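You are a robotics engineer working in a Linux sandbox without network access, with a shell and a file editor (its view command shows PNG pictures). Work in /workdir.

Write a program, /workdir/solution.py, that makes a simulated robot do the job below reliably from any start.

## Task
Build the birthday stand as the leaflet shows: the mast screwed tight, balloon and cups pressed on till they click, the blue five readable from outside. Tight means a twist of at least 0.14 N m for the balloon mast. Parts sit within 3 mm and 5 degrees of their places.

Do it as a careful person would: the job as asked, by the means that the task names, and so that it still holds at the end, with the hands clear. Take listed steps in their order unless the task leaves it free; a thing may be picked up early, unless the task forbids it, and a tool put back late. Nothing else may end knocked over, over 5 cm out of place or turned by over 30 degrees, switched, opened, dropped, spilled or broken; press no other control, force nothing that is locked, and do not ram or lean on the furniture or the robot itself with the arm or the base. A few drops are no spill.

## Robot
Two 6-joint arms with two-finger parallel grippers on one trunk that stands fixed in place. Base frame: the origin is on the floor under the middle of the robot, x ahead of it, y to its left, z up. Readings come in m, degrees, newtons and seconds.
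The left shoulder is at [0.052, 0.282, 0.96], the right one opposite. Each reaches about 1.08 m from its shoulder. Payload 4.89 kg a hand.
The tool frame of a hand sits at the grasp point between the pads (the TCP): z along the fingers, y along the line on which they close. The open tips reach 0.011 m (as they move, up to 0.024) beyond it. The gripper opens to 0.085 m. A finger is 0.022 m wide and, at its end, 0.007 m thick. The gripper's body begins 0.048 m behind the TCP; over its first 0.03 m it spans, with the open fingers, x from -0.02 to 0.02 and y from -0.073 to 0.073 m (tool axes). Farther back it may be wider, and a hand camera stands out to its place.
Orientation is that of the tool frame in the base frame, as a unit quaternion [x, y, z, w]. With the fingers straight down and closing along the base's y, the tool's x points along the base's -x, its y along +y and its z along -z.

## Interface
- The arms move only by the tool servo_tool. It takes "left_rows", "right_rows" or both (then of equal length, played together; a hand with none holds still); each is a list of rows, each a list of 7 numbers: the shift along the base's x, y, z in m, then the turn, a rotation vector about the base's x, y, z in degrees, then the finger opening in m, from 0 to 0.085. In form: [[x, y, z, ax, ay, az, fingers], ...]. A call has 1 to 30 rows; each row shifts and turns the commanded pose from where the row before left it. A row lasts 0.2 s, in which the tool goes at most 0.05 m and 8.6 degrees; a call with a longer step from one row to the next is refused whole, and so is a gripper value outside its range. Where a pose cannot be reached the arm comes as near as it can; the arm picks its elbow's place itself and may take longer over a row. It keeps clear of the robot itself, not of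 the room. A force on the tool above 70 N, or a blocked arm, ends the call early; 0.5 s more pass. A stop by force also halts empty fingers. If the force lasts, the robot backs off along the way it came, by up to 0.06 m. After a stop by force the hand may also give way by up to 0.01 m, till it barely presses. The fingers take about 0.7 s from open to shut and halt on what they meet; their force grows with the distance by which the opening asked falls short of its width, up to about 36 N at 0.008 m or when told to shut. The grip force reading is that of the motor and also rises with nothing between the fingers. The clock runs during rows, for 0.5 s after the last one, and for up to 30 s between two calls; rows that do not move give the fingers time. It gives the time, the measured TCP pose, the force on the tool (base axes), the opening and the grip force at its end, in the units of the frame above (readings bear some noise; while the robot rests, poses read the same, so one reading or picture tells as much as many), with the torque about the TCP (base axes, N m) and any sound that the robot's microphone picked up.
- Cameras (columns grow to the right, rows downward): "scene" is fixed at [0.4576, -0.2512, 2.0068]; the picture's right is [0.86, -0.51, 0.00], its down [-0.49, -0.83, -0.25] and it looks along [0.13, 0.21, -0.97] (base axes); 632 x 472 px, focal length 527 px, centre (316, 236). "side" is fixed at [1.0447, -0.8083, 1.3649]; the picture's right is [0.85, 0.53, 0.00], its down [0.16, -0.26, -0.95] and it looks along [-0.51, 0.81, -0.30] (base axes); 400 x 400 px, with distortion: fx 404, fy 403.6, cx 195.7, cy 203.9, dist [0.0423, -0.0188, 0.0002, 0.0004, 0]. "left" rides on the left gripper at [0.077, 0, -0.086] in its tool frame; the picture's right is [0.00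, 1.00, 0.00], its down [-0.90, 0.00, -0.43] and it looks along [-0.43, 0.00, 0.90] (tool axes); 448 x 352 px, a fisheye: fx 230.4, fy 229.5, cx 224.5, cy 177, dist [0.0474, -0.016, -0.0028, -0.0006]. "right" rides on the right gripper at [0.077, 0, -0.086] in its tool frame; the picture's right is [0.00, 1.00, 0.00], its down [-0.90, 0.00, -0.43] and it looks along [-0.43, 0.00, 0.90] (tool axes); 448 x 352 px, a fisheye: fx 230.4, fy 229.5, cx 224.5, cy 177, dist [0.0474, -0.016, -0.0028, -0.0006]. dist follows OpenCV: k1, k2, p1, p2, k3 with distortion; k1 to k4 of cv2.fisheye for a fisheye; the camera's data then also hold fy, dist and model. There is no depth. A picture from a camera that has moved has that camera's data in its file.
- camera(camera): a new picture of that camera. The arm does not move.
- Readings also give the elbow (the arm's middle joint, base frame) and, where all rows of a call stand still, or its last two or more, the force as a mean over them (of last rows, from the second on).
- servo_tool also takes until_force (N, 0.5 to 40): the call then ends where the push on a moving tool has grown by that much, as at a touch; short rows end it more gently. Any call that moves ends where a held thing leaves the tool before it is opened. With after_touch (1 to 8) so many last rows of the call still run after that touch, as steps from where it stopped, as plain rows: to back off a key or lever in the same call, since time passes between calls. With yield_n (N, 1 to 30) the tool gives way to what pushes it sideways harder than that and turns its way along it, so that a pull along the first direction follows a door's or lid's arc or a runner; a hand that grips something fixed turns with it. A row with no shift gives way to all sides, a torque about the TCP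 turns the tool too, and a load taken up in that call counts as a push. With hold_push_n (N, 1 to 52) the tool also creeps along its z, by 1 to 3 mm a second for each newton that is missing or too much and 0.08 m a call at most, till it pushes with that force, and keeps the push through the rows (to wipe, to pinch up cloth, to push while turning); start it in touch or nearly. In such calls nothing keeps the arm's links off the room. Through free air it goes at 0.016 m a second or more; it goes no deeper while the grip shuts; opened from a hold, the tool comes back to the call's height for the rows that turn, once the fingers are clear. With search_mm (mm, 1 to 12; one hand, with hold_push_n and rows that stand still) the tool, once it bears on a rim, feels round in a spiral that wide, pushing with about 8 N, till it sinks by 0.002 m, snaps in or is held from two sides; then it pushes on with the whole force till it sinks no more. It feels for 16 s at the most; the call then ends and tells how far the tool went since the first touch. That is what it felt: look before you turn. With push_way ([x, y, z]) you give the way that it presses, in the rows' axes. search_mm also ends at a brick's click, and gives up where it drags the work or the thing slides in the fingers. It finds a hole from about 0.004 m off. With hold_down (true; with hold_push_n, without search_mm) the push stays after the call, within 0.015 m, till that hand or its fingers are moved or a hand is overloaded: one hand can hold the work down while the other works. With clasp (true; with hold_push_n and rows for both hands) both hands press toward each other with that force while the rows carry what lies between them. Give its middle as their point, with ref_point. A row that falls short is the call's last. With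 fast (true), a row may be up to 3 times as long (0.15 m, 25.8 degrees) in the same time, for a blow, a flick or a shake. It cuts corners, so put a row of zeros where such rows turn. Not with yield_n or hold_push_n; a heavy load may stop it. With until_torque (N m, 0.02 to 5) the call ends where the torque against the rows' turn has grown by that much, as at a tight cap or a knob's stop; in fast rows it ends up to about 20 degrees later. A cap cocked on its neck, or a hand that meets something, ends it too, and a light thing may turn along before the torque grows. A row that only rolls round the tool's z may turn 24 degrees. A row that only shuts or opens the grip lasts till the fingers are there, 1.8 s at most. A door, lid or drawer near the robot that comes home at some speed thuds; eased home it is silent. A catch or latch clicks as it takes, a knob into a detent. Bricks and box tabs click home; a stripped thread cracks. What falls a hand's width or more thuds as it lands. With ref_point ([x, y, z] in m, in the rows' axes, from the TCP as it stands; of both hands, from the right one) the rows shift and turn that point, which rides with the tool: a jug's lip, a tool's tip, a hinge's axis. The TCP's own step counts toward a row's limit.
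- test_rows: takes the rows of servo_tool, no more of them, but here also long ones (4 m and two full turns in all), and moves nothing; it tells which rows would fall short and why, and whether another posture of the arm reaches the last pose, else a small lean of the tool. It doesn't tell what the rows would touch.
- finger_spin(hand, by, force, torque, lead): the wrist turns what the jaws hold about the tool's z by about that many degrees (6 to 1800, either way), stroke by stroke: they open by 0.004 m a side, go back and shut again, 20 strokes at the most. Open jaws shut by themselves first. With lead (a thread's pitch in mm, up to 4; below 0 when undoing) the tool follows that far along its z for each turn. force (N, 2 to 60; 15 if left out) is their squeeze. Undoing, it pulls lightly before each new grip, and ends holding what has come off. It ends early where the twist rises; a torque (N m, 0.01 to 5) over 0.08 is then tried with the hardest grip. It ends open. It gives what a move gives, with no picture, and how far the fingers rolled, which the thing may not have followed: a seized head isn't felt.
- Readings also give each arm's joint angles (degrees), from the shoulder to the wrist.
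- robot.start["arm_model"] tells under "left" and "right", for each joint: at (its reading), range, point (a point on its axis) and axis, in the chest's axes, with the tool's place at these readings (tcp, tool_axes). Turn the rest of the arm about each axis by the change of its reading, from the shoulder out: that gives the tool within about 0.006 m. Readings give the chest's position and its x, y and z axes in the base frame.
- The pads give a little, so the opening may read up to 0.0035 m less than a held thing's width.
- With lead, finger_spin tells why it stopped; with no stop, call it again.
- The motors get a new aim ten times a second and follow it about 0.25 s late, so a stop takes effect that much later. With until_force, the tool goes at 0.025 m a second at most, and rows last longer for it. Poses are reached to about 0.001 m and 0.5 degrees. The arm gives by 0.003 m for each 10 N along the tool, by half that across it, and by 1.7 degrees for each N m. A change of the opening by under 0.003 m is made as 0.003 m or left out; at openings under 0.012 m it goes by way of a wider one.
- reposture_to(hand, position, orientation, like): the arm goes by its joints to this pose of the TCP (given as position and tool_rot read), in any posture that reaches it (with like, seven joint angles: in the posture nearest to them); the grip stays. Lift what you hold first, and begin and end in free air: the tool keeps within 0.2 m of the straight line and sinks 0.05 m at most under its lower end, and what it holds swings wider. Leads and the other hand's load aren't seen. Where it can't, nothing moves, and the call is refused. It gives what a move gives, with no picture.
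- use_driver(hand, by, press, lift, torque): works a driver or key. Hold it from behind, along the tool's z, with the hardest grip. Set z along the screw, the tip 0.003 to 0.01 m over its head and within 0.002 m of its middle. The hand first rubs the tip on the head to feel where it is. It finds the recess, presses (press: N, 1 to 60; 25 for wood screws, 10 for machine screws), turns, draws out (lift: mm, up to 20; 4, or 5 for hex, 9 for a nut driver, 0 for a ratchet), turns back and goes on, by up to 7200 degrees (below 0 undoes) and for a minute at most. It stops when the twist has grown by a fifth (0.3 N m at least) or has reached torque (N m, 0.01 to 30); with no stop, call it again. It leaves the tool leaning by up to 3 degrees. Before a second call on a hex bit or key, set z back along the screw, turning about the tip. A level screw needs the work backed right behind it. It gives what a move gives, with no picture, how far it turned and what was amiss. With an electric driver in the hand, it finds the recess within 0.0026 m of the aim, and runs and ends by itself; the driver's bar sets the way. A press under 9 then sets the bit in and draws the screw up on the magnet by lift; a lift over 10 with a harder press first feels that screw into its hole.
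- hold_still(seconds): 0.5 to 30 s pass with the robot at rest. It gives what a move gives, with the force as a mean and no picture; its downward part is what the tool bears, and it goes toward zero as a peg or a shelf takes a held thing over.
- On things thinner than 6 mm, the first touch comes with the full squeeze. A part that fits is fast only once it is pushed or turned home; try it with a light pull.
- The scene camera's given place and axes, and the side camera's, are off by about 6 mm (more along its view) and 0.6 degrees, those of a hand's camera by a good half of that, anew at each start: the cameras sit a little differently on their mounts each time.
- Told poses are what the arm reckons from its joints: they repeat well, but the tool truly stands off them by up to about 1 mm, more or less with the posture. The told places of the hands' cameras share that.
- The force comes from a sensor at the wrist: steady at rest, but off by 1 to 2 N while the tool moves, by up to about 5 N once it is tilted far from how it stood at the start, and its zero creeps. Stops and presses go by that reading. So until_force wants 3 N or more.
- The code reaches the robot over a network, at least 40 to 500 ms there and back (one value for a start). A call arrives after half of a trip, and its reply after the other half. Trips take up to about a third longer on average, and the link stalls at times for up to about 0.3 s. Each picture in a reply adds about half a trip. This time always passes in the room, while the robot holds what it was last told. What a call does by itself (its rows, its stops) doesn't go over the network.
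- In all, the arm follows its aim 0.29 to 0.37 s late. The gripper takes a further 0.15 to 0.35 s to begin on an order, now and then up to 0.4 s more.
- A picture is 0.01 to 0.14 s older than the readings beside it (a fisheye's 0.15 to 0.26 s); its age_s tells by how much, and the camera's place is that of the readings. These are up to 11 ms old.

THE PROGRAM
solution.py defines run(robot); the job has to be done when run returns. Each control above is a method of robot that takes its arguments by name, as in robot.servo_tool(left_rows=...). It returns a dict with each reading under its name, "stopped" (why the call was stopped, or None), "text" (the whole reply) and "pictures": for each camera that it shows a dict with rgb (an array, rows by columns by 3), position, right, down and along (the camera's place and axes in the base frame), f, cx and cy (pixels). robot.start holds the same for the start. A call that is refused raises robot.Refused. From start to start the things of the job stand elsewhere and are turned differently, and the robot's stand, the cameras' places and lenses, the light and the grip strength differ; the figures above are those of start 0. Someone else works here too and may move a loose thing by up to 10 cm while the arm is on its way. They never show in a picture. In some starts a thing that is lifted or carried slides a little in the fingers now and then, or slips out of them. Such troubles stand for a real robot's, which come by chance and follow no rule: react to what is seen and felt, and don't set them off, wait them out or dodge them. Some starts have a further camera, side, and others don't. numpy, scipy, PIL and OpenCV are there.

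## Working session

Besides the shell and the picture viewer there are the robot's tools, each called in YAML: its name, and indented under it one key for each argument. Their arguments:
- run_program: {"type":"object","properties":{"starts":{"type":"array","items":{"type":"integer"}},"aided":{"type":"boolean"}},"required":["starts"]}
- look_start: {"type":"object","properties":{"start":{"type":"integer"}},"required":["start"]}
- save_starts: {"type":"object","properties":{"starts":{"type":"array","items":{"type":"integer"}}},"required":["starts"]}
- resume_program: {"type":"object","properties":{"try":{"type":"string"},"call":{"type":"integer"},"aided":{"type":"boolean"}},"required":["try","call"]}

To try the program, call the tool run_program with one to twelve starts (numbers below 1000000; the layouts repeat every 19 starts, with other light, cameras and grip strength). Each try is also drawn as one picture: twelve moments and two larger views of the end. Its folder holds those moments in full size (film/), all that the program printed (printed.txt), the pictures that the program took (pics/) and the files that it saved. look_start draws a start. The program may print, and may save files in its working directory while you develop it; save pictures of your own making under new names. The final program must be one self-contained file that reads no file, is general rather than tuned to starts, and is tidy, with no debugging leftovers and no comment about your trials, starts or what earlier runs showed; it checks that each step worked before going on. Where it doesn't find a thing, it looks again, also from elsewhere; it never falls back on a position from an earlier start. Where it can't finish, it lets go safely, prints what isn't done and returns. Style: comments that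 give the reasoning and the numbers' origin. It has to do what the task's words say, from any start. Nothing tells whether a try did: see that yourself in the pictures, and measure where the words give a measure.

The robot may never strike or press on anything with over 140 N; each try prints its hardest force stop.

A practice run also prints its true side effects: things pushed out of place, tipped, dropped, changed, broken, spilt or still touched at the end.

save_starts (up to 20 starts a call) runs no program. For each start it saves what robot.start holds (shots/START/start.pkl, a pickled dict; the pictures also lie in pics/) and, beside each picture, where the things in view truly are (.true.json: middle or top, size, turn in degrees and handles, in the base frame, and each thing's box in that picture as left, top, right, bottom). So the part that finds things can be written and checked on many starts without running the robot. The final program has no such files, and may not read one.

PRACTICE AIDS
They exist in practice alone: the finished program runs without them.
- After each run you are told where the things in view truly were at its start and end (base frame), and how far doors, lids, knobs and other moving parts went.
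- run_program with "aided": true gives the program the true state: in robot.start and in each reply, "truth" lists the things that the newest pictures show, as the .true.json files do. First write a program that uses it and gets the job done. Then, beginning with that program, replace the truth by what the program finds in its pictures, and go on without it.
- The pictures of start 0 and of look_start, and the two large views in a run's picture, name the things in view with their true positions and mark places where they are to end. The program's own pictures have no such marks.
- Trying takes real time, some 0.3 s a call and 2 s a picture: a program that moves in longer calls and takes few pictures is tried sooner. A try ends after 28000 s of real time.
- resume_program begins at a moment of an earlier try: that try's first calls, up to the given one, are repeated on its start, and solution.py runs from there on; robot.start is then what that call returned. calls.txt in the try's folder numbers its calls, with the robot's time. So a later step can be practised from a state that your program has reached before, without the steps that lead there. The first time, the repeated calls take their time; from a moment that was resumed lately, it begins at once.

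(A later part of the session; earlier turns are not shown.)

```bash
cd /workdir && cat src/a_geometry.py src/b_robot_model.py
```

```text
"""Builds the birthday stand: mast, balloon, five cups, star, heart and five, five candles.

Every step is the same loop: survey the table from above, look at the part from close by, grip it
(by way of the other hand if no one grip serves for both taking and placing), measure how it sits
in the fingers and where its seat is, feel it home, and check the result.

Lengths are metres and angles degrees. A pose is a 4 x 4 matrix; most helpers take stacks of them.
"""
import collections
import contextlib
import copy
import functools
import heapq
import itertools
from dataclasses import dataclass, replace

import cv2
import numpy as np
from scipy import ndimage
from scipy.optimize import least_squares
from scipy.spatial import ConvexHull
from scipy.spatial.transform import Rotation

MM = 0.001
UP = np.array([0.0, 0.0, 1.0])


class Setback(Exception):
    """An attempt went wrong in a way that looking again and retrying may cure."""


class NoRoute(Setback):
    """An arm was not moved, as it has no clear way to where it should go."""


# ---------------------------------------------------------------------------------------------
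# Poses and solids
# ---------------------------------------------------------------------------------------------

def length(v):
    return np.linalg.norm(v, axis=-1)


def unit(v):
    return v / np.maximum(length(v), 1e-12)[..., None]


def dot(a, b):
    return (a * b).sum(-1)


def ramp(value, none, full):
    """0 where the value is at `none` or short of it, 1 at `full` or beyond."""
    return np.clip((value - none) / (full - none), 0, 1)


def pose(position=(0, 0, 0), axes=np.eye(3)):
    position, axes = np.asarray(position, float), np.asarray(axes, float)
    result = np.zeros(np.broadcast_shapes(position.shape[:-1], axes.shape[:-2]) + (4, 4))
    result[..., :3, :3], result[..., :3, 3], result[..., 3, 3] = axes, position, 1
    return result


def turn(axis, degrees):
    """Rotation about 'x', 'y' or 'z'."""
    vector = np.radians(degrees)[..., None] * np.eye(3)['xyz'.index(axis)]
    axes = Rotation.from_rotvec(vector.reshape(-1, 3)).as_matrix()
    return pose(axes=axes.reshape(vector.shape + (3,)))


def nudge(step):
    """The pose for a shift (step[:3]) and a rotation vector in radians (step[3:])."""
    return pose(step[:3], Rotation.from_rotvec(step[3:]).as_matrix())


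def inverse(p):
    axes = np.swapaxes(p[..., :3, :3], -1, -2)
    return pose(-(axes @ p[..., :3, 3:])[..., 0], axes)


def carry(p, points):
    """Points given in the frame of a pose, in the frame that the pose is given in."""
    points = np.asarray(points, float)
    if points.ndim == 1:
        return p[..., :3, :3] @ points + p[..., :3, 3]
    return points @ np.swapaxes(p[..., :3, :3], -1, -2) + p[..., None, :3, 3]


def origin(p):
    return p[..., :3, 3]


def z_axis(p):
    return p[..., :3, 2]


def angle(a, b):
    return np.degrees(np.arccos(np.clip(dot(unit(a), unit(b)), -1, 1)))


def swing(a, b):
    """The angle of the turn that takes one pose's axes to the other's."""
    return np.degrees(np.arccos(np.clip(((a[..., :3, :3] * b[..., :3, :3]).sum((-1, -2)) - 1) / 2, -1, 1)))


def heading(v):
    return np.degrees(np.arctan2(v[..., 1], v[..., 0]))


def along(start, direction):
    """A pose at start whose z axis has the given direction."""
    return pose(start) @ turn('z', heading(direction)) @ turn('y', angle(direction, UP))


def circle(radius, count, z=0.0):
    a = np.linspace(0, 2 * np.pi, count, endpoint=False)
    return np.c_[radius * np.cos(a), radius * np.sin(a), np.full(count, z)]


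@dataclass
class Block:
    """A box, or a cylinder along z, in the frame `place`, grown on all sides by `pad`."""
    place: np.ndarray
    half: np.ndarray
    round: bool = False
    pad: float = 0.0

    def at(self, p, pad=0.0):
        return Block(p @ self.place, self.half, self.round, self.pad + pad)

    def distance(self, points):
        local = np.abs((points - origin(self.place)) @ self.place[:3, :3])
        if self.round:
            local[..., 0], local[..., 1] = np.hypot(local[..., 0], local[..., 1]), 0
        excess = local - self.half
        return length(np.maximum(excess, 0)) + np.minimum(excess.max(-1), 0) - self.pad

    def corners(self):
        half = self.half + self.pad
        if self.round:
            return carry(self.place, np.r_[circle(half[0], 16, -half[2]), circle(half[0], 16, half[2])])
        return carry(self.place, np.array(list(itertools.product((-1, 1), repeat=3))) * half)

    def skin(self, spacing):
        """Points all over the surface, for testing this block against others."""
        ticks = [np.linspace(-1, 1, int(np.ceil(2 * h / spacing)) + 1) for h in self.half]
        grid = np.array(list(itertools.product(*ticks)))
        grid = grid[np.abs(grid).max(1) > 0.999]
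        if self.round:
            grid[:, :2] = unit(grid[:, :2]) * np.abs(grid[:, :2]).max(1, keepdims=True)
        return carry(self.place, grid * self.half)


def box(low, high, scale=MM):
    low, high = np.array(low) * scale, np.array(high) * scale
    return Block(pose((low + high) / 2), np.abs(high - low) / 2)


def drum(radius, bottom, top):
    """Cylinder on the z axis, from sizes in mm."""
    return Block(pose((0, 0, (bottom + top) / 2 * MM)), np.array([radius, radius, (top - bottom) / 2]) * MM, True)


def rod(a, b, radius):
    return Block(along((a + b) / 2, b - a), np.array([0, 0, length(b - a) / 2]), pad=radius)


def gaps(points, pads, blocks, enough=0.03):
    """For each row of padded points, the least distance to the blocks, counted up to `enough`."""
    flat, pads = points.reshape(-1, 3), np.broadcast_to(pads, points.shape[:-1]).ravel()
    least = np.full(len(flat), enough)
    x, y, z = flat.T.copy()
    for block in blocks:
        reach = np.abs(block.place[:3, :3]) @ block.half + block.pad + enough
        mid = origin(block.place)
        near = np.flatnonzero(np.abs(z - mid[2]) < reach[2] + pads)
        near = near[(np.abs(x[near] - mid[0]) < reach[0] + pads[near])
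                    & (np.abs(y[near] - mid[1]) < reach[1] + pads[near])]
        if len(near):
            least[near] = np.minimum(least[near], block.distance(flat[near]) - pads[near])
    return least.reshape(points.shape[:-1]).min(-1)


# ---------------------------------------------------------------------------------------------
# The robot's shape and joints
# ---------------------------------------------------------------------------------------------

HANDS = ('left', 'right')
OTHER = {'left': 'right', 'right': 'left'}
MIRROR = {'left': -1.0, 'right': 1.0}
WIDE_OPEN = 85 * MM
DOWN = turn('y', 180)                       # fingers down, closing along the base's y

# Link lengths, as read from the joint axes in robot.start['arm_model'].
ARM_BASE = {'left': np.array([0.06, 0.42, 0.96]), 'right': np.array([0.06, -0.42, 0.96])}
UPPER_ARM, FOREARM, SIDE_STEP, WRIST_LINK, HAND_LINK = 0.425, 0.392, 0.134, 0.1, 0.242
# Joint limits for planning: inside the real ones, off the stretched elbow and the straight wrist,
# and with the elbow kept in front of the wall behind the robot.
JOINT_LOW = np.array([-35, -22, 10, -58, 20, -170])
JOINT_HIGH = np.array([95, 75, 150, 200, 160, 170])

# Hand camera in the tool frame (x right, y down, z along the view), from the robot's description.
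HAND_CAMERA = pose((0.077, 0, -0.086)) @ turn('y', -25.5) @ turn('z', 90)


def joints_for(hand, tool):
    """Elbow-up joint angles for tool poses, and by how many degrees they keep inside the limits."""
    side, z, x = MIRROR[hand], z_axis(tool), tool[..., :3, 0]
    wrist = origin(tool) - HAND_LINK * z - ARM_BASE[hand]
    spread = np.hypot(wrist[..., 0], wrist[..., 1])
    swing = np.arctan2(wrist[..., 1], wrist[..., 0]) - side * np.arcsin(np.minimum(SIDE_STEP / spread, 1))
    outward = np.stack([np.cos(swing), np.sin(swing), 0 * swing], -1)
    across = np.cross(UP, outward)
    link = unit(np.cross(z, across))
    forearm_end = wrist - WRIST_LINK * link
    far, high = dot(forearm_end, outward), forearm_end[..., 2]
    elbow = np.arccos(np.clip((far ** 2 + high ** 2 - UPPER_ARM ** 2 - FOREARM ** 2)
                              / (2 * UPPER_ARM * FOREARM), -1, 1))
    shoulder = np.arctan2(far, high) - np.arctan2(FOREARM * np.sin(elbow), UPPER_ARM + FOREARM * np.cos(elbow))
    bend = shoulder + elbow - np.arctan2(-link[..., 2], dot(link, outward))
    lean = np.arccos(np.clip(side * dot(z, across), -1, 1))
    roll = np.arctan2(-side * dot(np.cross(link, x), z), -dot(link, x))
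    q = np.degrees(np.stack([side * swing, shoulder, elbow, bend, lean, roll], -1))
    return q, np.minimum(q - JOINT_LOW, JOINT_HIGH - q).min(-1)


def arm_at(hand, q):
    """The tool pose at joint angles q, and the arm as rods (start, end, radius)."""
    side, q = MIRROR[hand], np.radians(q)
    swing, shoulder, elbow, bend, lean, roll = np.moveaxis(q, -1, 0)[..., None]
    outward = np.cos(swing) * np.array([1, 0, 0]) + side * np.sin(swing) * np.array([0, 1, 0])
    inward = side * np.cross(UP, outward)
    knee = ARM_BASE[hand] + UPPER_ARM * (np.sin(shoulder) * outward + np.cos(shoulder) * UP)
    end = knee + FOREARM * (np.sin(shoulder + elbow) * outward + np.cos(shoulder + elbow) * UP)
    dip = shoulder + elbow - bend
    link = np.cos(dip) * outward - np.sin(dip) * UP
    z = -np.sin(lean) * (np.sin(dip) * outward + np.cos(dip) * UP) + np.cos(lean) * inward
    x = -np.cos(roll) * link - side * np.sin(roll) * np.cross(z, link)
    bent = end + SIDE_STEP * inward
    wrist = bent + WRIST_LINK * link
    rods = [((ARM_BASE[hand] + knee) / 2 + SIDE_STEP * inward, knee + SIDE_STEP * inward, 0.065),
            (knee + 0.15 * inward, knee, 0.068), (knee, end, 0.052), (end - 0.02 * inward, bent, 0.05),
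            (bent - 0.025 * link, wrist, 0.05), (wrist - 0.025 * z, wrist + 0.1 * z, 0.05)]
    return pose(wrist + HAND_LINK * z, np.stack([x, np.cross(z, x), z], -1)), rods


def fingertip(opening):
    """How far the tips reach beyond the TCP: they swing on 57 mm links, from 11 mm (open) to 25 mm."""
    sine = (opening / 2 - 5 * MM) / (57.2 * MM)
    return 11 * MM + 57.2 * MM * (np.sqrt(1 - sine ** 2) - 0.755)


def gripper_blocks(opening):
    """The gripper in the tool frame, measured in pictures: the two pads first, then the rest."""
    inner, tip = opening / 2 / MM, fingertip(opening) / MM
    finger = [((-11, inner, tip - 37.5), (11, inner + 7.5, tip)),
              ((-9, inner + 7, tip - 37.5), (9, inner + 14, tip - 19)),
              ((-18, inner + 3, tip - 52), (18, inner + 33, tip - 36)),
              ((-19, 8, -72), (19, min(inner + 46, 75), tip - 52))]
    blocks = [box(np.multiply(low, (1, s, 1)), np.multiply(high, (1, s, 1))) for low, high in finger for s in (1, -1)]
    return blocks + [box((-20, -68, -95), (20, 68, -65)), box((-31, -38, -100), (31, 38, -48)), drum(40, -145, -100),
                     box((-57, -18, -121), (-31, 18, -82)), box((31, -22, -125), (100, 22, -80))]


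@functools.cache
def gripper_points(opening):
    """Points on the gripper with the room that each is given: none at the pads, 3 mm elsewhere."""
    blocks = gripper_blocks(opening)
    fine = np.concatenate([b.skin(8 * MM) for b in blocks[:2]])
    coarse = np.concatenate([b.skin(19 * MM) for b in blocks[2:]])
    coarse = coarse[gaps(coarse[:, None], 0, blocks) > -MM]
    return np.r_[fine, coarse], np.r_[np.zeros(len(fine)), np.full(len(coarse), 3 * MM)]
```

```bash
cd /workdir && cat src/c_kit.py src/d_view.py
```

```text
# ---------------------------------------------------------------------------------------------
# The kit. Sizes are in mm, measured in close pictures; each part's frame has its origin at the
# foot and z up the part as it stands when mounted.
# ---------------------------------------------------------------------------------------------

PAD_HALF = 11                               # half the width of a finger pad, mm


@dataclass(eq=False)
class Grip:
    tool: np.ndarray                        # the TCP in the part's frame
    width: float
    cost: float                             # 0 for the surest hold
    skew: float = 0.0                       # by this much the shutting fingers turn a lying part into line

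    @property
    def approach(self):
        """The TCP in the part's frame before the fingers shut."""
        pivot = pose(carry(self.tool, (0, 0, fingertip(self.width))) * UP)
        return pivot @ turn('x', self.skew) @ inverse(pivot) @ self.tool


def grips_at(width, pitch, past, height, cost, sides):
    """Grips with the fingertips `past` the part's axis at `height`, the tool pitched from coaxial.

    The camera may be on either side of the tool, and the tool may come from each of `sides`.
    """
    tips = pose((past * MM, 0, height * MM)) @ turn('y', -pitch) @ DOWN
    grips = []
    for tool in tips @ pose((0, 0, -fingertip(width * MM))) @ turn('z', [0, 180]):
        end_on = ramp(angle(origin(tool @ HAND_CAMERA) - origin(tips), UP), 30, 10)     # the part hides its own foot
        grips += [Grip(turn('z', side) @ tool, width * MM, cost + end_on) for side in sides]
    return grips


def corner_grips(width, stop, pitches, bites=(PAD_HALF,), cost=0.0, sides=(0,)):
    """Grips whose pads go no further along the part than `stop` and pass its axis by `bite`."""
    grips = []
    for pitch, bite in itertools.product(pitches, bites):
        sine, cosine = np.sin(np.radians(pitch)), np.cos(np.radians(pitch))
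        grips += grips_at(width, pitch, bite - PAD_HALF * abs(cosine), stop + np.copysign(PAD_HALF * sine, cosine),
                          cost + (PAD_HALF - bite) / 8, sides)
    return grips


def centre_grips(width, height, pitches, depths, cost=0.0, sides=(0,)):
    """Grips on a bulge at `height`, with the fingertips `depth` beyond its middle."""
    grips = []
    for pitch, depth in itertools.product(pitches, depths):
        sine, cosine = np.sin(np.radians(pitch)), np.cos(np.radians(pitch))
        grips += grips_at(width, pitch, depth * sine, height - depth * cosine,
                          cost + ((max(depths) - depth) / 4.5) ** 2, sides)
    return grips


def end_grips(size, past):
    """Grips on the two ends of a part, for one that lies with its side against something."""
    tools = pose((past * MM, 0, size / 2 * MM)) @ turn('y', -90) @ DOWN @ pose((0, 0, -fingertip(size * MM)))
    return [Grip(tool, size * MM, 3.0) for tool in tools @ turn('z', [90, -90])]


def askew(grips):
    """The same grips for a part that lies so that the hand cannot turn square to it."""
    return [Grip(grip.tool, grip.width, grip.cost + abs(skew) / 5, skew) for grip in grips for skew in (-34, -17, 17, 34)]


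def turned(*profiles):
    """Convex pieces of a lathed part, each from a list of (height, radius)."""
    return [np.concatenate([circle(r, 20, z) for z, r in profile]) * MM for profile in profiles]


def sawn(*outlines):
    """Convex pieces of a figure cut from 12 mm board, each from a list of (x, height)."""
    return [np.array([(x, y, z) for x, z in outline for y in (-6, 6)]) * MM for outline in outlines]


def arc(x, z, radius, degrees):
    return [(x + radius * np.cos(a), z + radius * np.sin(a)) for a in np.radians(degrees)]


@dataclass(eq=False)
class Kind:
    name: str
    pieces: list                            # the coloured body as convex pieces, for pictures
    blocks: list                            # the whole part as a few solids, for clearance
    twins: np.ndarray                       # turns about z that leave the part the same
    rests: list                             # the ways it can stand or lie, the usual one first
    grips: list = ()
    seat: float = 0.0                       # height of its foot over the stand's top when home
    entry: float = 0.0                      # height of its foot when it first meets its seat
    lean: float = 0.0                       # most that the tool may lean from upright while placing
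    bare: list = ()                         # pieces of bare wood, which only show by their edges

    def __post_init__(self):
        self.body = np.concatenate(self.pieces)
        self.skin = np.concatenate([block.skin(7 * MM) for block in self.blocks]) if self.grips else self.body
        self.middle = (self.body.min(0) + self.body.max(0)) / 2
        self.radius = length(self.body - self.middle).max()
        self.round = len(self.twins) > 2

    def lowest(self, p):
        return carry(p, self.skin)[:, 2].min()


ANY_WAY = turn('z', np.arange(0, 360, 15))
STANDING = np.eye(4)


def figure(name, outlines, half_width, top, across, twins):
    """A flat figure on a 15 x 12 mm peg; `across` is the width and height of a grip on its two edges.

    It is placed with the pads on its faces. The other grips are for when it has fallen.
    """
    peg, body = box((-7.5, -6, 0), (7.5, 6, 20)), box((-half_width, -6, 17), (half_width, 6, top))
    grips = (corner_grips(12, 27, (0, 10, 20, 30, 40), sides=(0, 180))
             + corner_grips(12, 14, (91, 120, 150), (4.5,), 2, sides=(0, 180))
             + corner_grips(15, 14, (91, 105, 120, 135, 165), (4.5,), 1, sides=(90, 270))
             + centre_grips(*across, (60, 90, 120), (4.5,), 3, sides=(90, 270)))
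    return Kind(name, sawn(*outlines), [peg, body], turn('z', twins), [STANDING, turn('x', 90), turn('x', -90)],
                grips, -15 * MM, 0, 42, [peg.corners()])


MAST = Kind('mast', turned([(0, 17), (14.5, 17), (28, 7.2)], [(28, 7.2), (101, 7.2)]),
            [drum(17, 0, 17), drum(12, 17, 26), drum(7, 26, 101), drum(4, 101, 112)], ANY_WAY,
            [turn('y', 97), STANDING],
            corner_grips(13.6, 74, (0,)) + corner_grips(13.6, 33, (45, 60, 75, 90), (9, 6.5, 4))
            + corner_grips(13.6, 55, (105, 120, 135), (9, 6.5, 4))
            + askew(corner_grips(13.6, 35, (45, 60), (5,)) + corner_grips(13.6, 55, (120, 135), (5,)))
            + centre_grips(34, 7, (60, 90, 120, 140), (9,), 2), 0, 12 * MM, 1)
BALLOON = Kind('balloon', turned([(0, 11.5), (2, 11.5), (5, 7)],
                                 [(5, 7), (8, 10.5), (15, 16), (22, 19), (31.5, 20.7), (40, 19), (46, 15.5), (51, 9.5), (54, 2)]),
               [drum(11.5, 0, 10), drum(16, 10, 49), drum(20, 22, 40), drum(8, 49, 54)], ANY_WAY,
               [turn('y', 79), STANDING],
               centre_grips(41, 31.5, np.arange(0, 136, 15), (13, 10, 7))
               + askew(centre_grips(41, 31.5, (45, 75, 105), (11,))) + end_grips(54, 10), 100 * MM, 112 * MM, 91)
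CUP = Kind('cup', turned([(0, 7.5), (13, 7.5)], [(13, 14), (16.4, 16.6)], [(16, 9.5), (30.5, 9.6)]),
           [drum(7.5, 0, 13), drum(16, 13, 16.4), drum(9.5, 16.4, 30.5)], ANY_WAY,
           [STANDING, turn('y', 58), turn('y', 115), turn('y', 180)],
           corner_grips(19, 18, (0, 10, 20, 30)) + corner_grips(19, 22, (0,), cost=0.7)
           + corner_grips(19, 18, (45, 60, 75, 89), (11, 7), 1)
           + corner_grips(15, 11, (100, 120, 140, 160, 180), (11, 7), 1), -14 * MM, 0, 31)
CUP_ENDS = 19 * MM, 15 * MM                 # widths of its tube and its peg
CUP_REVERSED = pose((0, 0, 29.4 * MM)) @ turn('x', 180)     # with the rim where it was
CANDLE = Kind('candle', turned([(0, 6.5), (80, 6.5), (92, 2.3)]), [drum(6.5, 0, 92)], ANY_WAY,
              [STANDING, turn('y', 90)],
              corner_grips(13, 50, (0, 10, 20, 30, 45)) + corner_grips(13, 46, (30, 45), (4.5,))
              + corner_grips(13, 12, (60, 75, 90), (4.5,)) + corner_grips(13, 34, (105, 120, 135), (4.5,))
              + askew(corner_grips(13, 12, (60, 90), (4.5,)) + corner_grips(13, 34, (120,), (4.5,))),
              2 * MM, 16.5 * MM, 46)
STAR = figure('star', [[(0, 35)] + arc(0, 35, 11.5, [a - 36]) + arc(0, 35, 23, [a]) + arc(0, 35, 11.5, [a + 36])
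                       for a in range(90, 450, 72)], 22, 58, (43, 42), [0, 180])
STAR_SPINS = pose((0, 0, 35 * MM)) @ turn('y', np.arange(0, 360, 72)) @ pose((0, 0, -35 * MM))
HEART = figure('heart', [[(0, 19)] + arc(x, 44.5, 10.7, range(0, 360, 20)) for x in (-10, 10)], 21, 55, (41, 44.5), [0, 180])
FIVE_STROKE = [(11, 64), (-7.8, 64), (-8, 47.2)] + arc(-0.8, 36.7, 12.1, range(98, -161, -32))     # 7.5 mm wide
FIVE = figure('five', [arc(*a, 3.75, range(0, 360, 45)) + arc(*b, 3.75, range(0, 360, 45))
                       for a, b in zip(FIVE_STROKE, FIVE_STROKE[1:])], 16, 68, (26.5, 53), [0])


def rack(half_length, half_width):
    board = box((-half_length, -half_width, 0), (half_length, half_width, RACK_HEIGHT / MM))
    return Kind('rack', [board.corners()], [board], turn('z', [0, 180]), [STANDING])


RACK_HEIGHT, RACK_HOLE = 19 * MM, 14 * MM   # a rack's thickness, and the depth of its holes
RACKS = rack(140, 53), rack(75, 35)
RACK_TENANTS = (CANDLE,), (STAR, HEART)
# The leaflet is an A3 sheet leaning back at 60 degrees. Its second solid takes in the prop behind it
# and leaves more room higher up, where an error in the lean tells.
LEAFLET = Kind('leaflet', [box((-210, 0, 0), (210, 300, 0)).at(turn('x', 60)).corners()],
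               [block.at(turn('x', 60)) for block in (box((-210, 0, -3), (210, 300, 0)), box((-216, 70, -150), (216, 306, 6)))],
               turn('z', [0]), [STANDING])

# The stand: a disc with a stud in the middle and ten sites on a circle, two of them blank.
# Angles count from the direction in which its lettering reads.
STAND_RADIUS, STAND_HEIGHT, SITE_RADIUS = 115 * MM, 26 * MM, 92 * MM
ROUND_SITES, BLANK_SITES = (18, 90, 162, -126, -54), (-162, -18)
FIGURE_SITES = {STAR: 54, HEART: 126, FIVE: -90}          # as the leaflet's view from above shows


@dataclass(eq=False)
class Part:
    kind: Kind
    pose: np.ndarray                        # in the base frame; on the stand or in a hand, in their frames
    score: float = 1.0
    sunk: float = 0.0                       # so much of its foot is out of sight in a hole

    def blocks(self, frame=STANDING, pad=0.0):
        return [block.at(frame @ self.pose, pad) for block in self.kind.blocks]

    def pieces(self, frame=STANDING, more=()):
        pieces = [*self.kind.pieces, *more]
        if self.sunk:
            pieces = [np.maximum(piece, [-1, -1, self.sunk]) for piece in pieces if piece[:, 2].max() > self.sunk]
        return [carry(frame @ self.pose, piece) for piece in pieces]

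    def shape(self, frame=STANDING):
        return self.pieces(frame, self.kind.bare)

    def moved(self, frame):
        return replace(self, pose=frame @ self.pose)

    @property
    def middle(self):
        return carry(self.pose, self.kind.middle)

    @property
    def upset(self):
        """Whether it does not stand or lie in the way that is usual for its kind."""
        out_of_rack = any(self.kind in tenants for tenants in RACK_TENANTS) and not self.sunk
        return out_of_rack or abs(self.pose[2, 2] - self.kind.rests[0][2, 2]) > 0.3


def site_pose(site):
    """A site in the stand's frame. Its -y axis, and so a figure's front, looks outward."""
    return turn('z', site) @ pose((SITE_RADIUS, 0, 0)) @ turn('z', 90)


def hole_at(site):
    """A hole's mouth, as a flat part in the stand's frame."""
    mouth = circle(7.85 * MM, 20) if site in ROUND_SITES else box((-8, -6.25, 0), (8, 6.25, 0)).corners()
    return Part(Kind('hole', [mouth], [], turn('z', [0]), []), site_pose(site))


HOLES = [hole_at(site) for site in (*ROUND_SITES, *FIGURE_SITES.values())]


def seated(kind, site=None):
    """A part at home, in the stand's frame."""
    place = STANDING if site is None else site_pose(site)
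    return Part(kind, place @ pose((0, 0, kind.seat)), sunk=kind.entry - kind.seat if site is not None else 0.0)


def leaflet_steps():
    """The parts at their places, in the order in which the leaflet has them mounted."""
    return ([seated(MAST), seated(BALLOON)] + [seated(CUP, site) for site in ROUND_SITES]
            + [seated(kind, site) for kind, site in FIGURE_SITES.items()]
            + [seated(CANDLE, site) for site in ROUND_SITES])


# ---------------------------------------------------------------------------------------------
# Pictures
# ---------------------------------------------------------------------------------------------

def sample(image, pixels):
    """The image at the pixels (column, row), interpolated."""
    flat = np.asarray(pixels, np.float32).reshape(-1, pixels.shape[-2], 2)
    values = cv2.remap(image, flat, None, cv2.INTER_LINEAR, borderMode=cv2.BORDER_REPLICATE)
    return values.reshape(pixels.shape[:-1] + image.shape[2:])


def blur(image, sigma):
    return cv2.GaussianBlur(image, (0, 0), sigma)


def paint(canvas, outlines, corner=(0, 0), zoom=1):
    """Fills the convex hull of each set of pixels; the canvas starts at `corner` of the picture."""
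    for pixels in outlines:
        fine = np.clip((pixels - corner + 0.5) * zoom - 0.5, -2e4, 2e4) * 16
        cv2.fillConvexPoly(canvas, cv2.convexHull(fine.round().astype(np.int32)), 1, shift=4)
    return canvas


class View:
    """A picture with its camera, whose told pose is corrected by `trim`."""

    def __init__(self, picture, trim=np.eye(4)):
        axes = np.array([picture['right'], picture['down'], picture['along']]).T
        self.told = pose(picture['position'], Rotation.from_matrix(axes).as_matrix())
        self.pose = self.told @ trim
        self.focal = np.array([picture['f'], picture.get('fy', picture['f'])])
        self.centre = np.array([picture['cx'], picture['cy']])
        self.fisheye = picture['dist'] if picture.get('model') == 'fisheye' else None
        self.rgb = picture['rgb'].astype(np.float32)
        self.size = self.rgb.shape[:2]
        # In logarithms, shade and a camera's colour cast are both mere offsets.
        self.log = np.log(self.rgb + 8)
        smooth = blur(np.log(self.rgb + 24), 0.7)          # the offset keeps the grain of dark pixels down
        self.slopes = [cv2.Sobel(smooth, -1, *order, scale=1 / 8) for order in ((1, 0), (0, 1))]
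        self.hidden = np.zeros(self.size, np.uint8)
        self.shown, self.faint = {}, {}
        if self.fisheye is not None:                        # the lens leaves the corners black
            rows, columns = np.indices(self.size)
            self.hidden[np.hypot(columns - self.centre[0], rows - self.centre[1]) > 245] = 1

    def bend(self, off_axis):
        """Fisheye: distance from the picture's centre, in focal lengths, for an angle off the axis."""
        return off_axis * np.polyval([*self.fisheye[::-1], 1], off_axis ** 2)

    def project(self, points):
        local = (points - origin(self.pose)) @ self.pose[:3, :3]
        if self.fisheye is None:
            return local[..., :2] / np.maximum(local[..., 2:], 1e-3) * self.focal + self.centre
        off_axis = np.minimum(np.arctan2(length(local[..., :2]), local[..., 2]), 1.5)
        return unit(local[..., :2]) * self.bend(off_axis)[..., None] * self.focal + self.centre

    def rays(self, pixels):
        flat = (np.asarray(pixels, float) - self.centre) / self.focal
        if self.fisheye is None:
            off_axis = np.arctan(length(flat))
        else:
            table = np.linspace(0, 1.4, 300)
            off_axis = np.interp(length(flat), self.bend(table), table)
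        local = np.concatenate([unit(flat) * np.sin(off_axis)[..., None], np.cos(off_axis)[..., None]], -1)
        return local @ self.pose[:3, :3].T

    def on_level(self, pixels, z):
        """Where the rays meet a level plane; far away for those that never do."""
        rays, eye = self.rays(pixels), origin(self.pose)
        return eye + rays * ((z - eye[2]) / np.minimum(rays[..., 2], -1e-3))[..., None]

    def scale(self, point):
        """Pixels per metre at a point."""
        return self.focal[0] / length(point - origin(self.pose))

    def sight(self, point):
        return unit(point - origin(self.pose))

    def open_at(self, pixels, hidden=None):
        """Which pixels are inside the picture and not hidden."""
        inside = ((pixels > 1) & (pixels < np.array(self.size[::-1]) - 2)).all(-1)
        column, row = np.moveaxis(np.where(inside[..., None], pixels, 0).round().astype(int), -1, 0)
        return inside & ((self.hidden if hidden is None else hidden)[row, column] == 0)

    def cover(self, solids, canvas=None):
        """Paints convex solids, given by their points, as hidden."""
        ahead = [p[(p - origin(self.pose)) @ z_axis(self.pose) > 0.015] for p in solids]
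        return paint(self.hidden if canvas is None else canvas, [self.project(p) for p in ahead if len(p) > 2])

    def showing(self, block):
        """The pixels that show the upper face of a block too big for its edges to count as straight."""
        rows, columns = np.indices(self.size)[:, ::2, ::2]
        eye, rays, normal = origin(self.pose), self.rays(np.stack([columns, rows], -1) + 0.5), z_axis(block.place)
        reach = (carry(block.place, block.half * UP) - eye) @ normal / (rays @ normal)
        hit = (reach > 0) & (block.distance(eye + reach[..., None] * rays) < 0.1 * MM)
        return cv2.resize(hit.astype(np.uint8), self.size[::-1], interpolation=cv2.INTER_NEAREST)

    def level_map(self, middle, half, step):
        """Base-frame points of a square level grid, and the pixels that show them."""
        ticks = np.arange(-half, half + step / 2, step)
        points = middle + np.stack(np.broadcast_arrays(ticks[None, :], ticks[:, None], 0), -1)
        return points, self.project(points)

    def read_colours(self, middle):
        """Fills `shown`: for each kind, how much each pixel looks like it, from 0 to 1.

        Colours count from the bare wood round `middle`, which takes out light and colour cast. The
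        bounds lie between the clusters that the parts and the wood form in these coordinates.
        """
        pixels = self.level_map(middle, 0.3, 0.006)[1].reshape(-1, 2)
        ground = sample(self.log, pixels)[self.open_at(pixels)]
        if len(ground) < 50:
            raise Setback('the camera sees none of the table')
        warm = ground[:, 0] - ground[:, 2]
        ground = ground[(warm >= np.percentile(warm, 30)) & (ground[:, 1] >= np.percentile(ground[:, 1], 30))]
        tint = blur(self.log, 0.6) - np.median(ground, axis=0)
        red, blue, light = tint[..., 0] - tint[..., 1], tint[..., 2] - tint[..., 1], tint[..., 1]
        ruddy = red + 0.35 * blue           # a measure of hue that sheen leaves unchanged on wood
        # Sheen whitens whole patches of the table, so pale things are also told from what is round them.
        window = int(np.clip(0.04 * self.scale(middle), 10, 60)) * 2 + 1
        local = blur(self.log, 0.6) - np.log(cv2.medianBlur(self.rgb.astype(np.uint8), window) + np.float32(8))
        yellow = ramp(np.maximum(blue, local[..., 2] - local[..., 1] - 0.1), -0.15, -0.4)
        glint = ramp(np.minimum(light, local[..., 1]), 0.12, 0.28) * ramp(red, 0.0, -0.06) * ramp(blue, 0.5, 0.4)
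        # Glare on the floor is as pale as paper, but has no print on it.
        disc = cv2.getStructuringElement(cv2.MORPH_ELLIPSE, (window, window))
        paper = ramp(light + blue, 0.0, 0.2) * ramp(blue, 0.05, 0.15)
        paper = paper * cv2.dilate(ramp(blur(local[..., 2], 1.0), -0.25, -0.4), disc)
        self.shown = {
            'balloon': ramp(blue, 0.3, 0.55) * ramp(red, -0.12, 0.05),
            'five': ramp(blue - red, 0.4, 0.65) * ramp(red, -0.02, -0.14),
            'heart': ramp(red, 0.35, 0.6) * ramp(blue, -0.8, -0.5),
            'candle': ramp(ruddy, 0.2, 0.3) * ramp(red, 0.75, 0.55) * ramp(blue, -0.1, 0.0) * ramp(blue, 0.55, 0.4)
            * ramp(light, -1.4, -1.0),
            'star': yellow,
            'cup': np.maximum(yellow, glint),
            'mast': ramp(np.minimum(light + blue, local[..., 2]), 0.08, 0.3) * ramp(blue, 0.0, 0.1) * ramp(blue, 0.55, 0.4),
            'leaflet': cv2.morphologyEx(paper, cv2.MORPH_CLOSE, disc),
            'rack': ramp(ruddy - 0.1 * light, 0.03, 0.07) * ramp(light, 0.1, 0.0) * ramp(light, -1.4, -1.0),
            'hole': ramp(local[..., 1], -0.1, -0.5),
            'mark': ramp(length(local), 0.2, 0.7)}
        redder, bluer, lighter = local[..., 0] - local[..., 1], local[..., 2] - local[..., 1], local[..., 1]
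        self.faint = {
            'star': ramp(lighter, 0.15, 0.28) * ramp(redder, 0.06, 0.0),
            'candle': ramp(bluer, 0.07, 0.15) * ramp(bluer + redder, 0.02, 0.1) * ramp(lighter, -0.3, -0.2),
            'heart': ramp(redder, 0.1, 0.2) * ramp(np.abs(bluer - 0.1), 0.35, 0.2),
            'mast': np.maximum(ramp(bluer - redder, 0.04, 0.14), 0.6 * ramp(lighter, -0.1, -0.2) * ramp(redder, 0.04, 0.0))}

    def relent(self, kind, where=1.0):
        """Counts fainter signs too: a part that lies flat catches the sheen, a standing mast the wood's colour."""
        self.shown[kind.name] = np.maximum(self.shown[kind.name], self.faint.get(kind.name, 0) * where)
```

```bash
cd /workdir && cat src/e_find.py
```

```text
# ---------------------------------------------------------------------------------------------
# Finding things: first roughly, by colour and outline, then closely, by their edges
# ---------------------------------------------------------------------------------------------

def guess_stand(view, middle, half):
    """The stand's pose from its rim and its ring of sites, sought within `half` of `middle`, or None."""
    step = 2 * MM
    points, pixels = view.level_map(middle, half + STAND_RADIUS + 0.01, step)
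    level = blur(sample(view.log, pixels), 1.0)
    slope = cv2.Sobel(level, -1, 1, 0) + 1j * cv2.Sobel(level, -1, 0, 1)
    # Squaring the slope makes an edge count the same whichever side of it is brighter.
    edges = (slope ** 2).sum(-1) / ((np.abs(slope) ** 2).sum(-1) + 0.04) * view.open_at(pixels)
    ticks = np.arange(-62, 63) * step
    offset = ticks[None, :] + 1j * ticks[:, None]
    ring = np.exp(-0.5 * ((np.abs(offset) - STAND_RADIUS) / step) ** 2)
    kernel = ring * np.exp(2j * np.angle(offset)) / ring.sum()
    rim = cv2.filter2D(edges.real, -1, kernel.real) + cv2.filter2D(edges.imag, -1, kernel.imag)
    peaks = np.argwhere(rim == ndimage.maximum_filter(rim, 5))
    peaks = peaks[np.argsort(-rim[tuple(peaks.T)])[:6]]

    # Each used site shows a hole or a part; the blank ones and the wood between the sites are plain.
    marks = blur(view.shown['mark'], 3 * MM * view.scale(middle))
    used = np.array([origin(hole.pose) for hole in HOLES])
    plain = origin(site_pose(np.array([*BLANK_SITES * 4, *range(0, 360, 36)], float)))
    turns = turn('z', np.arange(0, 360, 1.5))
    best, best_score = None, 0.45
    for row, column in peaks:
        guesses = pose(points[row, column]) @ turns
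        score = rim[row, column]
        for sites, sign in ((used, 1), (plain, -1)):
            at = view.project(carry(guesses, sites))
            seen = view.open_at(at)
            score = score + sign * (np.minimum(sample(marks, at), 0.6) * seen).sum(1) / (seen.sum(1) + 1)
        if score.max() > best_score:
            best, best_score = guesses[score.argmax()], score.max()
    return best


def resting(kind, turned_as, middle, ground):
    """A part turned in some way, with its middle over a point and resting on the ground."""
    p = pose(middle - carry(turned_as, kind.middle)) @ turned_as
    height, sunk = ground(kind, p)
    return Part(kind, pose((0, 0, height - kind.lowest(p))) @ p, sunk=sunk)


def match(view, shown, hidden, kind, turns, middle, reach, ground):
    """Slides the outline for each way of resting over the picture near `middle`; gives the best Part.

    Its score is the overlap over the union of outline and colour, which also punishes colour that
    spills out round the outline.
    """
    radius, rim = 22, 30                                    # every part is drawn to the same size, px
    zoom = radius / (kind.radius * view.scale(middle))
    slack = int(reach * view.scale(middle) * zoom) + 1
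    centre = view.project(middle)
    ticks = np.arange(-rim - slack, rim + slack + 1) / zoom
    pixels = centre + np.stack(np.meshgrid(ticks, ticks), -1)
    seen = view.open_at(pixels, hidden).astype(np.float32)
    colour = sample(shown if zoom > 0.7 else blur(shown, 0.4 / zoom), pixels) * seen
    best = Part(kind, pose(middle), 0.0)
    for turned_as in turns:
        height = resting(kind, turned_as, middle, ground).middle[2]
        guess = resting(kind, turned_as, view.on_level(centre, height), ground)
        at = view.project(guess.middle)
        fine = paint(np.zeros((2 * (2 * rim + 1),) * 2, np.uint8), map(view.project, guess.pieces()),
                     at + 0.5 - (rim + 0.5) / zoom, 2 * zoom)
        inside = cv2.resize(fine.astype(np.float32), None, fx=0.5, fy=0.5, interpolation=cv2.INTER_AREA)
        halo = cv2.dilate(inside, np.ones((9, 9), np.uint8)) - inside
        overlap, spill, area = (cv2.matchTemplate(a, b, cv2.TM_CCORR)
                                for a, b in ((colour, inside), (colour, halo), (seen, inside)))
        score = overlap / (0.7 * area + 0.3 * inside.sum() + spill + 1e-6)
        row, column = np.unravel_index(score.argmax(), score.shape)
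        if score.max() > best.score:
            spot = view.on_level(pixels[rim + row, rim + column], guess.middle[2])
            best = replace(resting(kind, turned_as, spot, ground), score=float(score.max()))
    return best


def overlap(view, part, hidden):
    """The same score for a part at a given pose."""
    pieces = part.pieces()
    pixels = view.project(np.concatenate(pieces))
    low = np.clip(pixels.min(0) - 6, 0, np.array(view.size[::-1]) - 1).astype(int)
    high = np.maximum(pixels.max(0).astype(int) + 7, low + 1)
    window = np.s_[low[1]:high[1], low[0]:high[0]]
    seen = hidden[window] == 0
    inside = paint(np.zeros(seen.shape, np.uint8), np.split(pixels, np.cumsum([len(p) for p in pieces[:-1]], dtype=int)), low)
    halo = cv2.dilate(inside, np.ones((13, 13), np.uint8)) - inside
    colour = view.shown[part.kind.name][window] * seen
    return float((colour * inside).sum() / (0.8 * (inside * seen).sum() + 0.2 * inside.sum() + (colour * halo).sum() + 30))


def match_any_way(view, shown, hidden, kind, middle, ground):
    """Tries every way of resting and every heading, then the best one more finely."""
    best, best_trust, plain = None, 1.0, False
    for rest in kind.rests:
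        upright = abs(rest[2, 2]) > 0.99
        headings = np.arange(0, 360 / len(kind.twins) if upright else 360, 15)
        found = match(view, shown, hidden, kind, turn('z', headings) @ rest, middle, 0.6 * kind.radius, ground)
        trust = 1.0 if rest is kind.rests[0] else 0.8       # an odd way of resting has to be plainly better
        if best is None or found.score * trust > best.score * best_trust:
            best, best_trust, plain = found, trust, upright and kind.round
    if best.score < 0.2:
        return best
    turns = turn('z', [0] if plain else np.arange(-9, 10, 3)) @ pose(axes=best.pose[:3, :3])
    best = match(view, shown, hidden, kind, turns, best.middle, 0.15 * kind.radius, ground)
    return replace(best, score=best.score * best_trust)


def detect(view, kind, hidden, allowed, ground, level, tries):
    """Parts of a kind, best first, from the strongest patches of its colour among the allowed pixels."""
    shown = view.shown[kind.name]
    left = shown * allowed * (hidden == 0)
    if not left.any():
        return []
    scale = view.scale(view.on_level(ndimage.center_of_mass(allowed)[::-1], level))
    shrink = min(1.0, 12 / (kind.radius * scale))
    found = []
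    for _ in range(tries):
        density = blur(cv2.resize(left, None, fx=shrink, fy=shrink, interpolation=cv2.INTER_AREA),
                       0.3 * kind.radius * scale * shrink)
        if density.max() < 0.08:
            break
        peak = (np.array(np.unravel_index(density.argmax(), density.shape))[::-1] + 0.5) / shrink - 0.5
        middle = view.on_level(peak, level + carry(kind.rests[0], kind.middle)[2] - kind.lowest(kind.rests[0]))
        part = match_any_way(view, shown, hidden, kind, middle, ground)
        spent = np.zeros(view.size, np.uint8)
        cv2.circle(spent, tuple(int(v) for v in peak), int(0.4 * kind.radius * scale) + 1, 1, -1)
        if part.score > 0.2:
            view.cover(part.pieces(), spent)
            if all(length(part.middle - other.middle) > 15 * MM for other in found):
                found.append(part)
        left = left * (cv2.dilate(spent, np.ones((5, 5), np.uint8)) == 0)
    return sorted(found, key=lambda part: -part.score)


def outline(view, pieces, hidden):
    """Base-frame points along the visible outline of convex pieces, with its outward normals in the picture."""
    points, normals, hulls = [], [], [view.project(piece) for piece in pieces]
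    for piece, pixels in zip(pieces, hulls):
        order = cv2.convexHull(pixels.astype(np.float32), returnPoints=False)[:, 0]
        following = np.roll(order, -1)
        sides = pixels[following] - pixels[order]
        ends = np.r_[0, np.cumsum(length(sides))]
        where = np.interp(np.arange(0.5, ends[-1], 1.5), ends, np.arange(len(ends)))
        side, share = where.astype(int), (where % 1)[:, None]
        points.append(piece[order[side]] * (1 - share) + piece[following[side]] * share)
        normals.append(unit(sides[side] @ [[0, -1], [1, 0]]))
    points, normals = np.concatenate(points), np.concatenate(normals)
    pixels = view.project(points)
    keep = view.open_at(pixels + 2 * normals, hidden) & view.open_at(pixels - 2 * normals, hidden)
    if len(pieces) > 1 and keep.any():                      # drop the seams between the pieces
        corner = pixels[keep].min(0) - 5
        union = paint(np.zeros((3 * (pixels[keep].max(0) + 5 - corner)).astype(int)[::-1], np.uint8), hulls, corner, 3)
        for out in (0.7, 2.0):
            keep &= sample(union, ((pixels + out * normals - corner + 0.5) * 3 - 0.5).round()) == 0
    return points[keep], normals[keep]


def edges_near(view, shown, pixels, normals, reach):
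    """The four best edges on each normal: their offsets in pixels, and how well each suits (0 to 1).

    An edge suits if it runs along the outline, and the more so if the part's colour ends there.
    """
    ticks = np.arange(-reach - 2, reach + 2.1, 0.5)
    line = pixels[:, None] + ticks[:, None] * normals[:, None]
    by_column, by_row = (sample(slope, line) for slope in view.slopes)
    nx, ny = normals.T[..., None, None]
    across, lengthwise = length(by_column * nx + by_row * ny), length(by_row * nx - by_column * ny)
    before, here, after = across[:, 3:-5], across[:, 4:-4], across[:, 5:-3]
    own = sample(shown, line)
    suits = (((here > before) & (here >= after)) * ramp(here - lengthwise[:, 4:-4], 0.008, 0.06)
             * (0.55 + 0.45 * own[:, :-8]) * (1 - 0.6 * own[:, 8:]))
    offsets = ticks[4:-4] + 0.25 * (before - after) / np.minimum(before - 2 * here + after, -1e-6) * (suits > 0)
    best = np.argsort(-suits, axis=1)[:, :4]
    return np.take_along_axis(offsets, best, 1), np.take_along_axis(suits, best, 1)


@dataclass
class Sighting:
    """A part to be fitted in a view, and the pixels that other things hide."""
    view: View
    part: Part
    hidden: np.ndarray
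    weight: float = 1.0


def fit_edges(sightings, frames, sigmas, reach):
    """Finds the step that lays the outlines on edges that are at most `reach` pixels off.

    frames(step) gives for each sighting the frame in which its part's pose counts, and sigmas say how
    far each number of the step is expected to stray from zero. Gives the step and the share of the
    visible outline that lies on an edge.
    """
    # Light and shade make a thing look a little bigger or smaller. A last unknown takes that up,
    # or it would be read as distance.
    sigmas = np.r_[sigmas, 0.5 * MM]
    step, random = np.zeros(len(sigmas)), np.random.default_rng(0)         # the step counts in sigmas
    for first, reach in ((True, reach), (False, 3), (False, 2)):
        rows = []
        tried = [frames(((step + d) * sigmas)[:-1]) for d in np.r_[[0 * step], 1e-3 * np.eye(len(step))[:-1]]]
        for s, placed in zip(sightings, np.swapaxes(tried, 0, 1)):
            points, normals = outline(s.view, s.part.shape(placed[0]), s.hidden)
            if len(points):
                pixels = s.view.project(carry(placed @ inverse(placed[0]), points))
                swell = s.view.scale(points) * sigmas[-1]
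                rows.append((np.c_[dot(pixels[1:] - pixels[0], normals).T * 1e3, swell], np.full(len(points), s.weight),
                             *edges_near(s.view, s.view.shown[s.part.kind.name],
                                         pixels[0] + step[-1] * swell[:, None] * normals, normals, reach)))
        if sum(len(row[1]) for row in rows) < 15:
            return (step * sigmas)[:-1], 0.0
        slopes, weight, offsets, suits = map(np.concatenate, zip(*rows))
        offsets = offsets + (slopes @ step)[:, None]

        def support(moved, width):
            return suits * np.exp(-0.5 * ((moved[..., None] - offsets) / width) ** 2)

        if first:                           # a narrowing random search, so that a near edge cannot trap the fit
            trials, every = random.normal(size=(500, len(step))), len(weight) // 120 + 1
            for width in np.geomspace(max(reach / 4, 1), 1, 4):
                moved = trials @ slopes[::every].T
                near = suits[::every] * np.exp(-0.5 * ((moved[..., None] - offsets[::every]) / width) ** 2)
                merit = 60 * np.average(near.max(-1), 1, weight[::every]) - 0.5 * dot(trials, trials)
                best = trials[np.argsort(-merit)[:25]]
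                spread = np.linalg.inv(np.eye(len(step)) * 4 + slopes.T @ slopes / (len(slopes) * width ** 2) * 2)
                trials = np.r_[best, np.repeat(best, 12, 0) + random.multivariate_normal(0 * step, spread, 300)]
            step = best[0]
        for width in (1.3, 1.0, 0.8):
            near = support(slopes @ step, width)
            trust = 0.5 * weight * near.max(1)
            edge = np.take_along_axis(offsets, near.argmax(1)[:, None], 1)[:, 0]
            step = np.linalg.solve(slopes.T @ (trust[:, None] * slopes) + np.eye(len(step)), slopes.T @ (trust * edge))
    return (step * sigmas)[:-1], float(np.average(support(slopes @ step, 1.0).max(1), weights=weight))


def settle(views, part, hiddens, about, sigmas, reach=10):
    """Fits one part in several views. It may shift along and turn about the axes of the pose `about`."""
    def moved(step):
        return about @ nudge(step) @ inverse(about)

    # A view that shows the part end on has a short outline, but tells as much as any other.
    extents = np.array([len(outline(view, part.shape(), hidden)[0]) + 30 for view, hidden in zip(views, hiddens)])
    sightings = [Sighting(view, part, hidden, weight) for view, hidden, weight in zip(views, hiddens, extents.mean() / extents)]
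    step, quality = fit_edges(sightings, lambda step: [moved(step)] * len(views),
                              np.r_[sigmas[:3], np.radians(sigmas[3:])], reach)
    return replace(part.moved(moved(step)), score=quality)


def likelier(usual, unusual):
    """Of two fits, the one with more freedom is only believed if it is plainly better."""
    return unusual if unusual.score > usual.score + 0.07 else usual


def tumble(views, part, hiddens):
    """Fits of a part that may lie or lean in any way: it climbs by colour from scattered turns, then fits edges."""
    kind, random = part.kind, np.random.default_rng(0)

    def merit(frame):
        return sum(overlap(view, Part(kind, frame @ pose(-kind.middle)), hidden) for view, hidden in zip(views, hiddens))

    def apart(a, b):
        return angle(z_axis(a), z_axis(b)) if kind.round else swing(a @ kind.twins, b).min()

    def leaders(frames, count):
        kept = []
        for frame in sorted(frames, key=merit, reverse=True):
            if len(kept) < count and all(apart(frame, other) > 25 for other in kept):
                kept.append(frame)
        return kept

    def climb(frame):
        best = merit(frame)
        for spread in np.geomspace(1, 0.15, 120):
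            tried = frame @ nudge(spread * random.normal(size=6) * np.repeat([3 * MM, 0.17], 3))
            score = merit(tried)
            if score > best:
                frame, best = tried, score
        return frame

    turns = Rotation.from_quat(random.normal(size=(200 if kind.round else 1200, 4))).as_matrix()
    return [settle(views, Part(kind, frame @ pose(-kind.middle)), hiddens, frame, [1.5 * MM] * 3 + [5] * 3, 6)
            for frame in leaders(map(climb, leaders(pose(part.middle, turns), 4 if kind.round else 10)), 4)]


def slide(view, part, hidden, reach):
    """Fits a part that can only shift and turn on the level, by up to about `reach` pixels."""
    shift = 0.4 * reach / view.scale(part.middle)
    return settle([view], part, [hidden], pose(part.middle),
                  [shift, shift, 1e-6, 1e-4, 1e-4, min(np.degrees(shift / part.kind.radius), 10)], reach)
```

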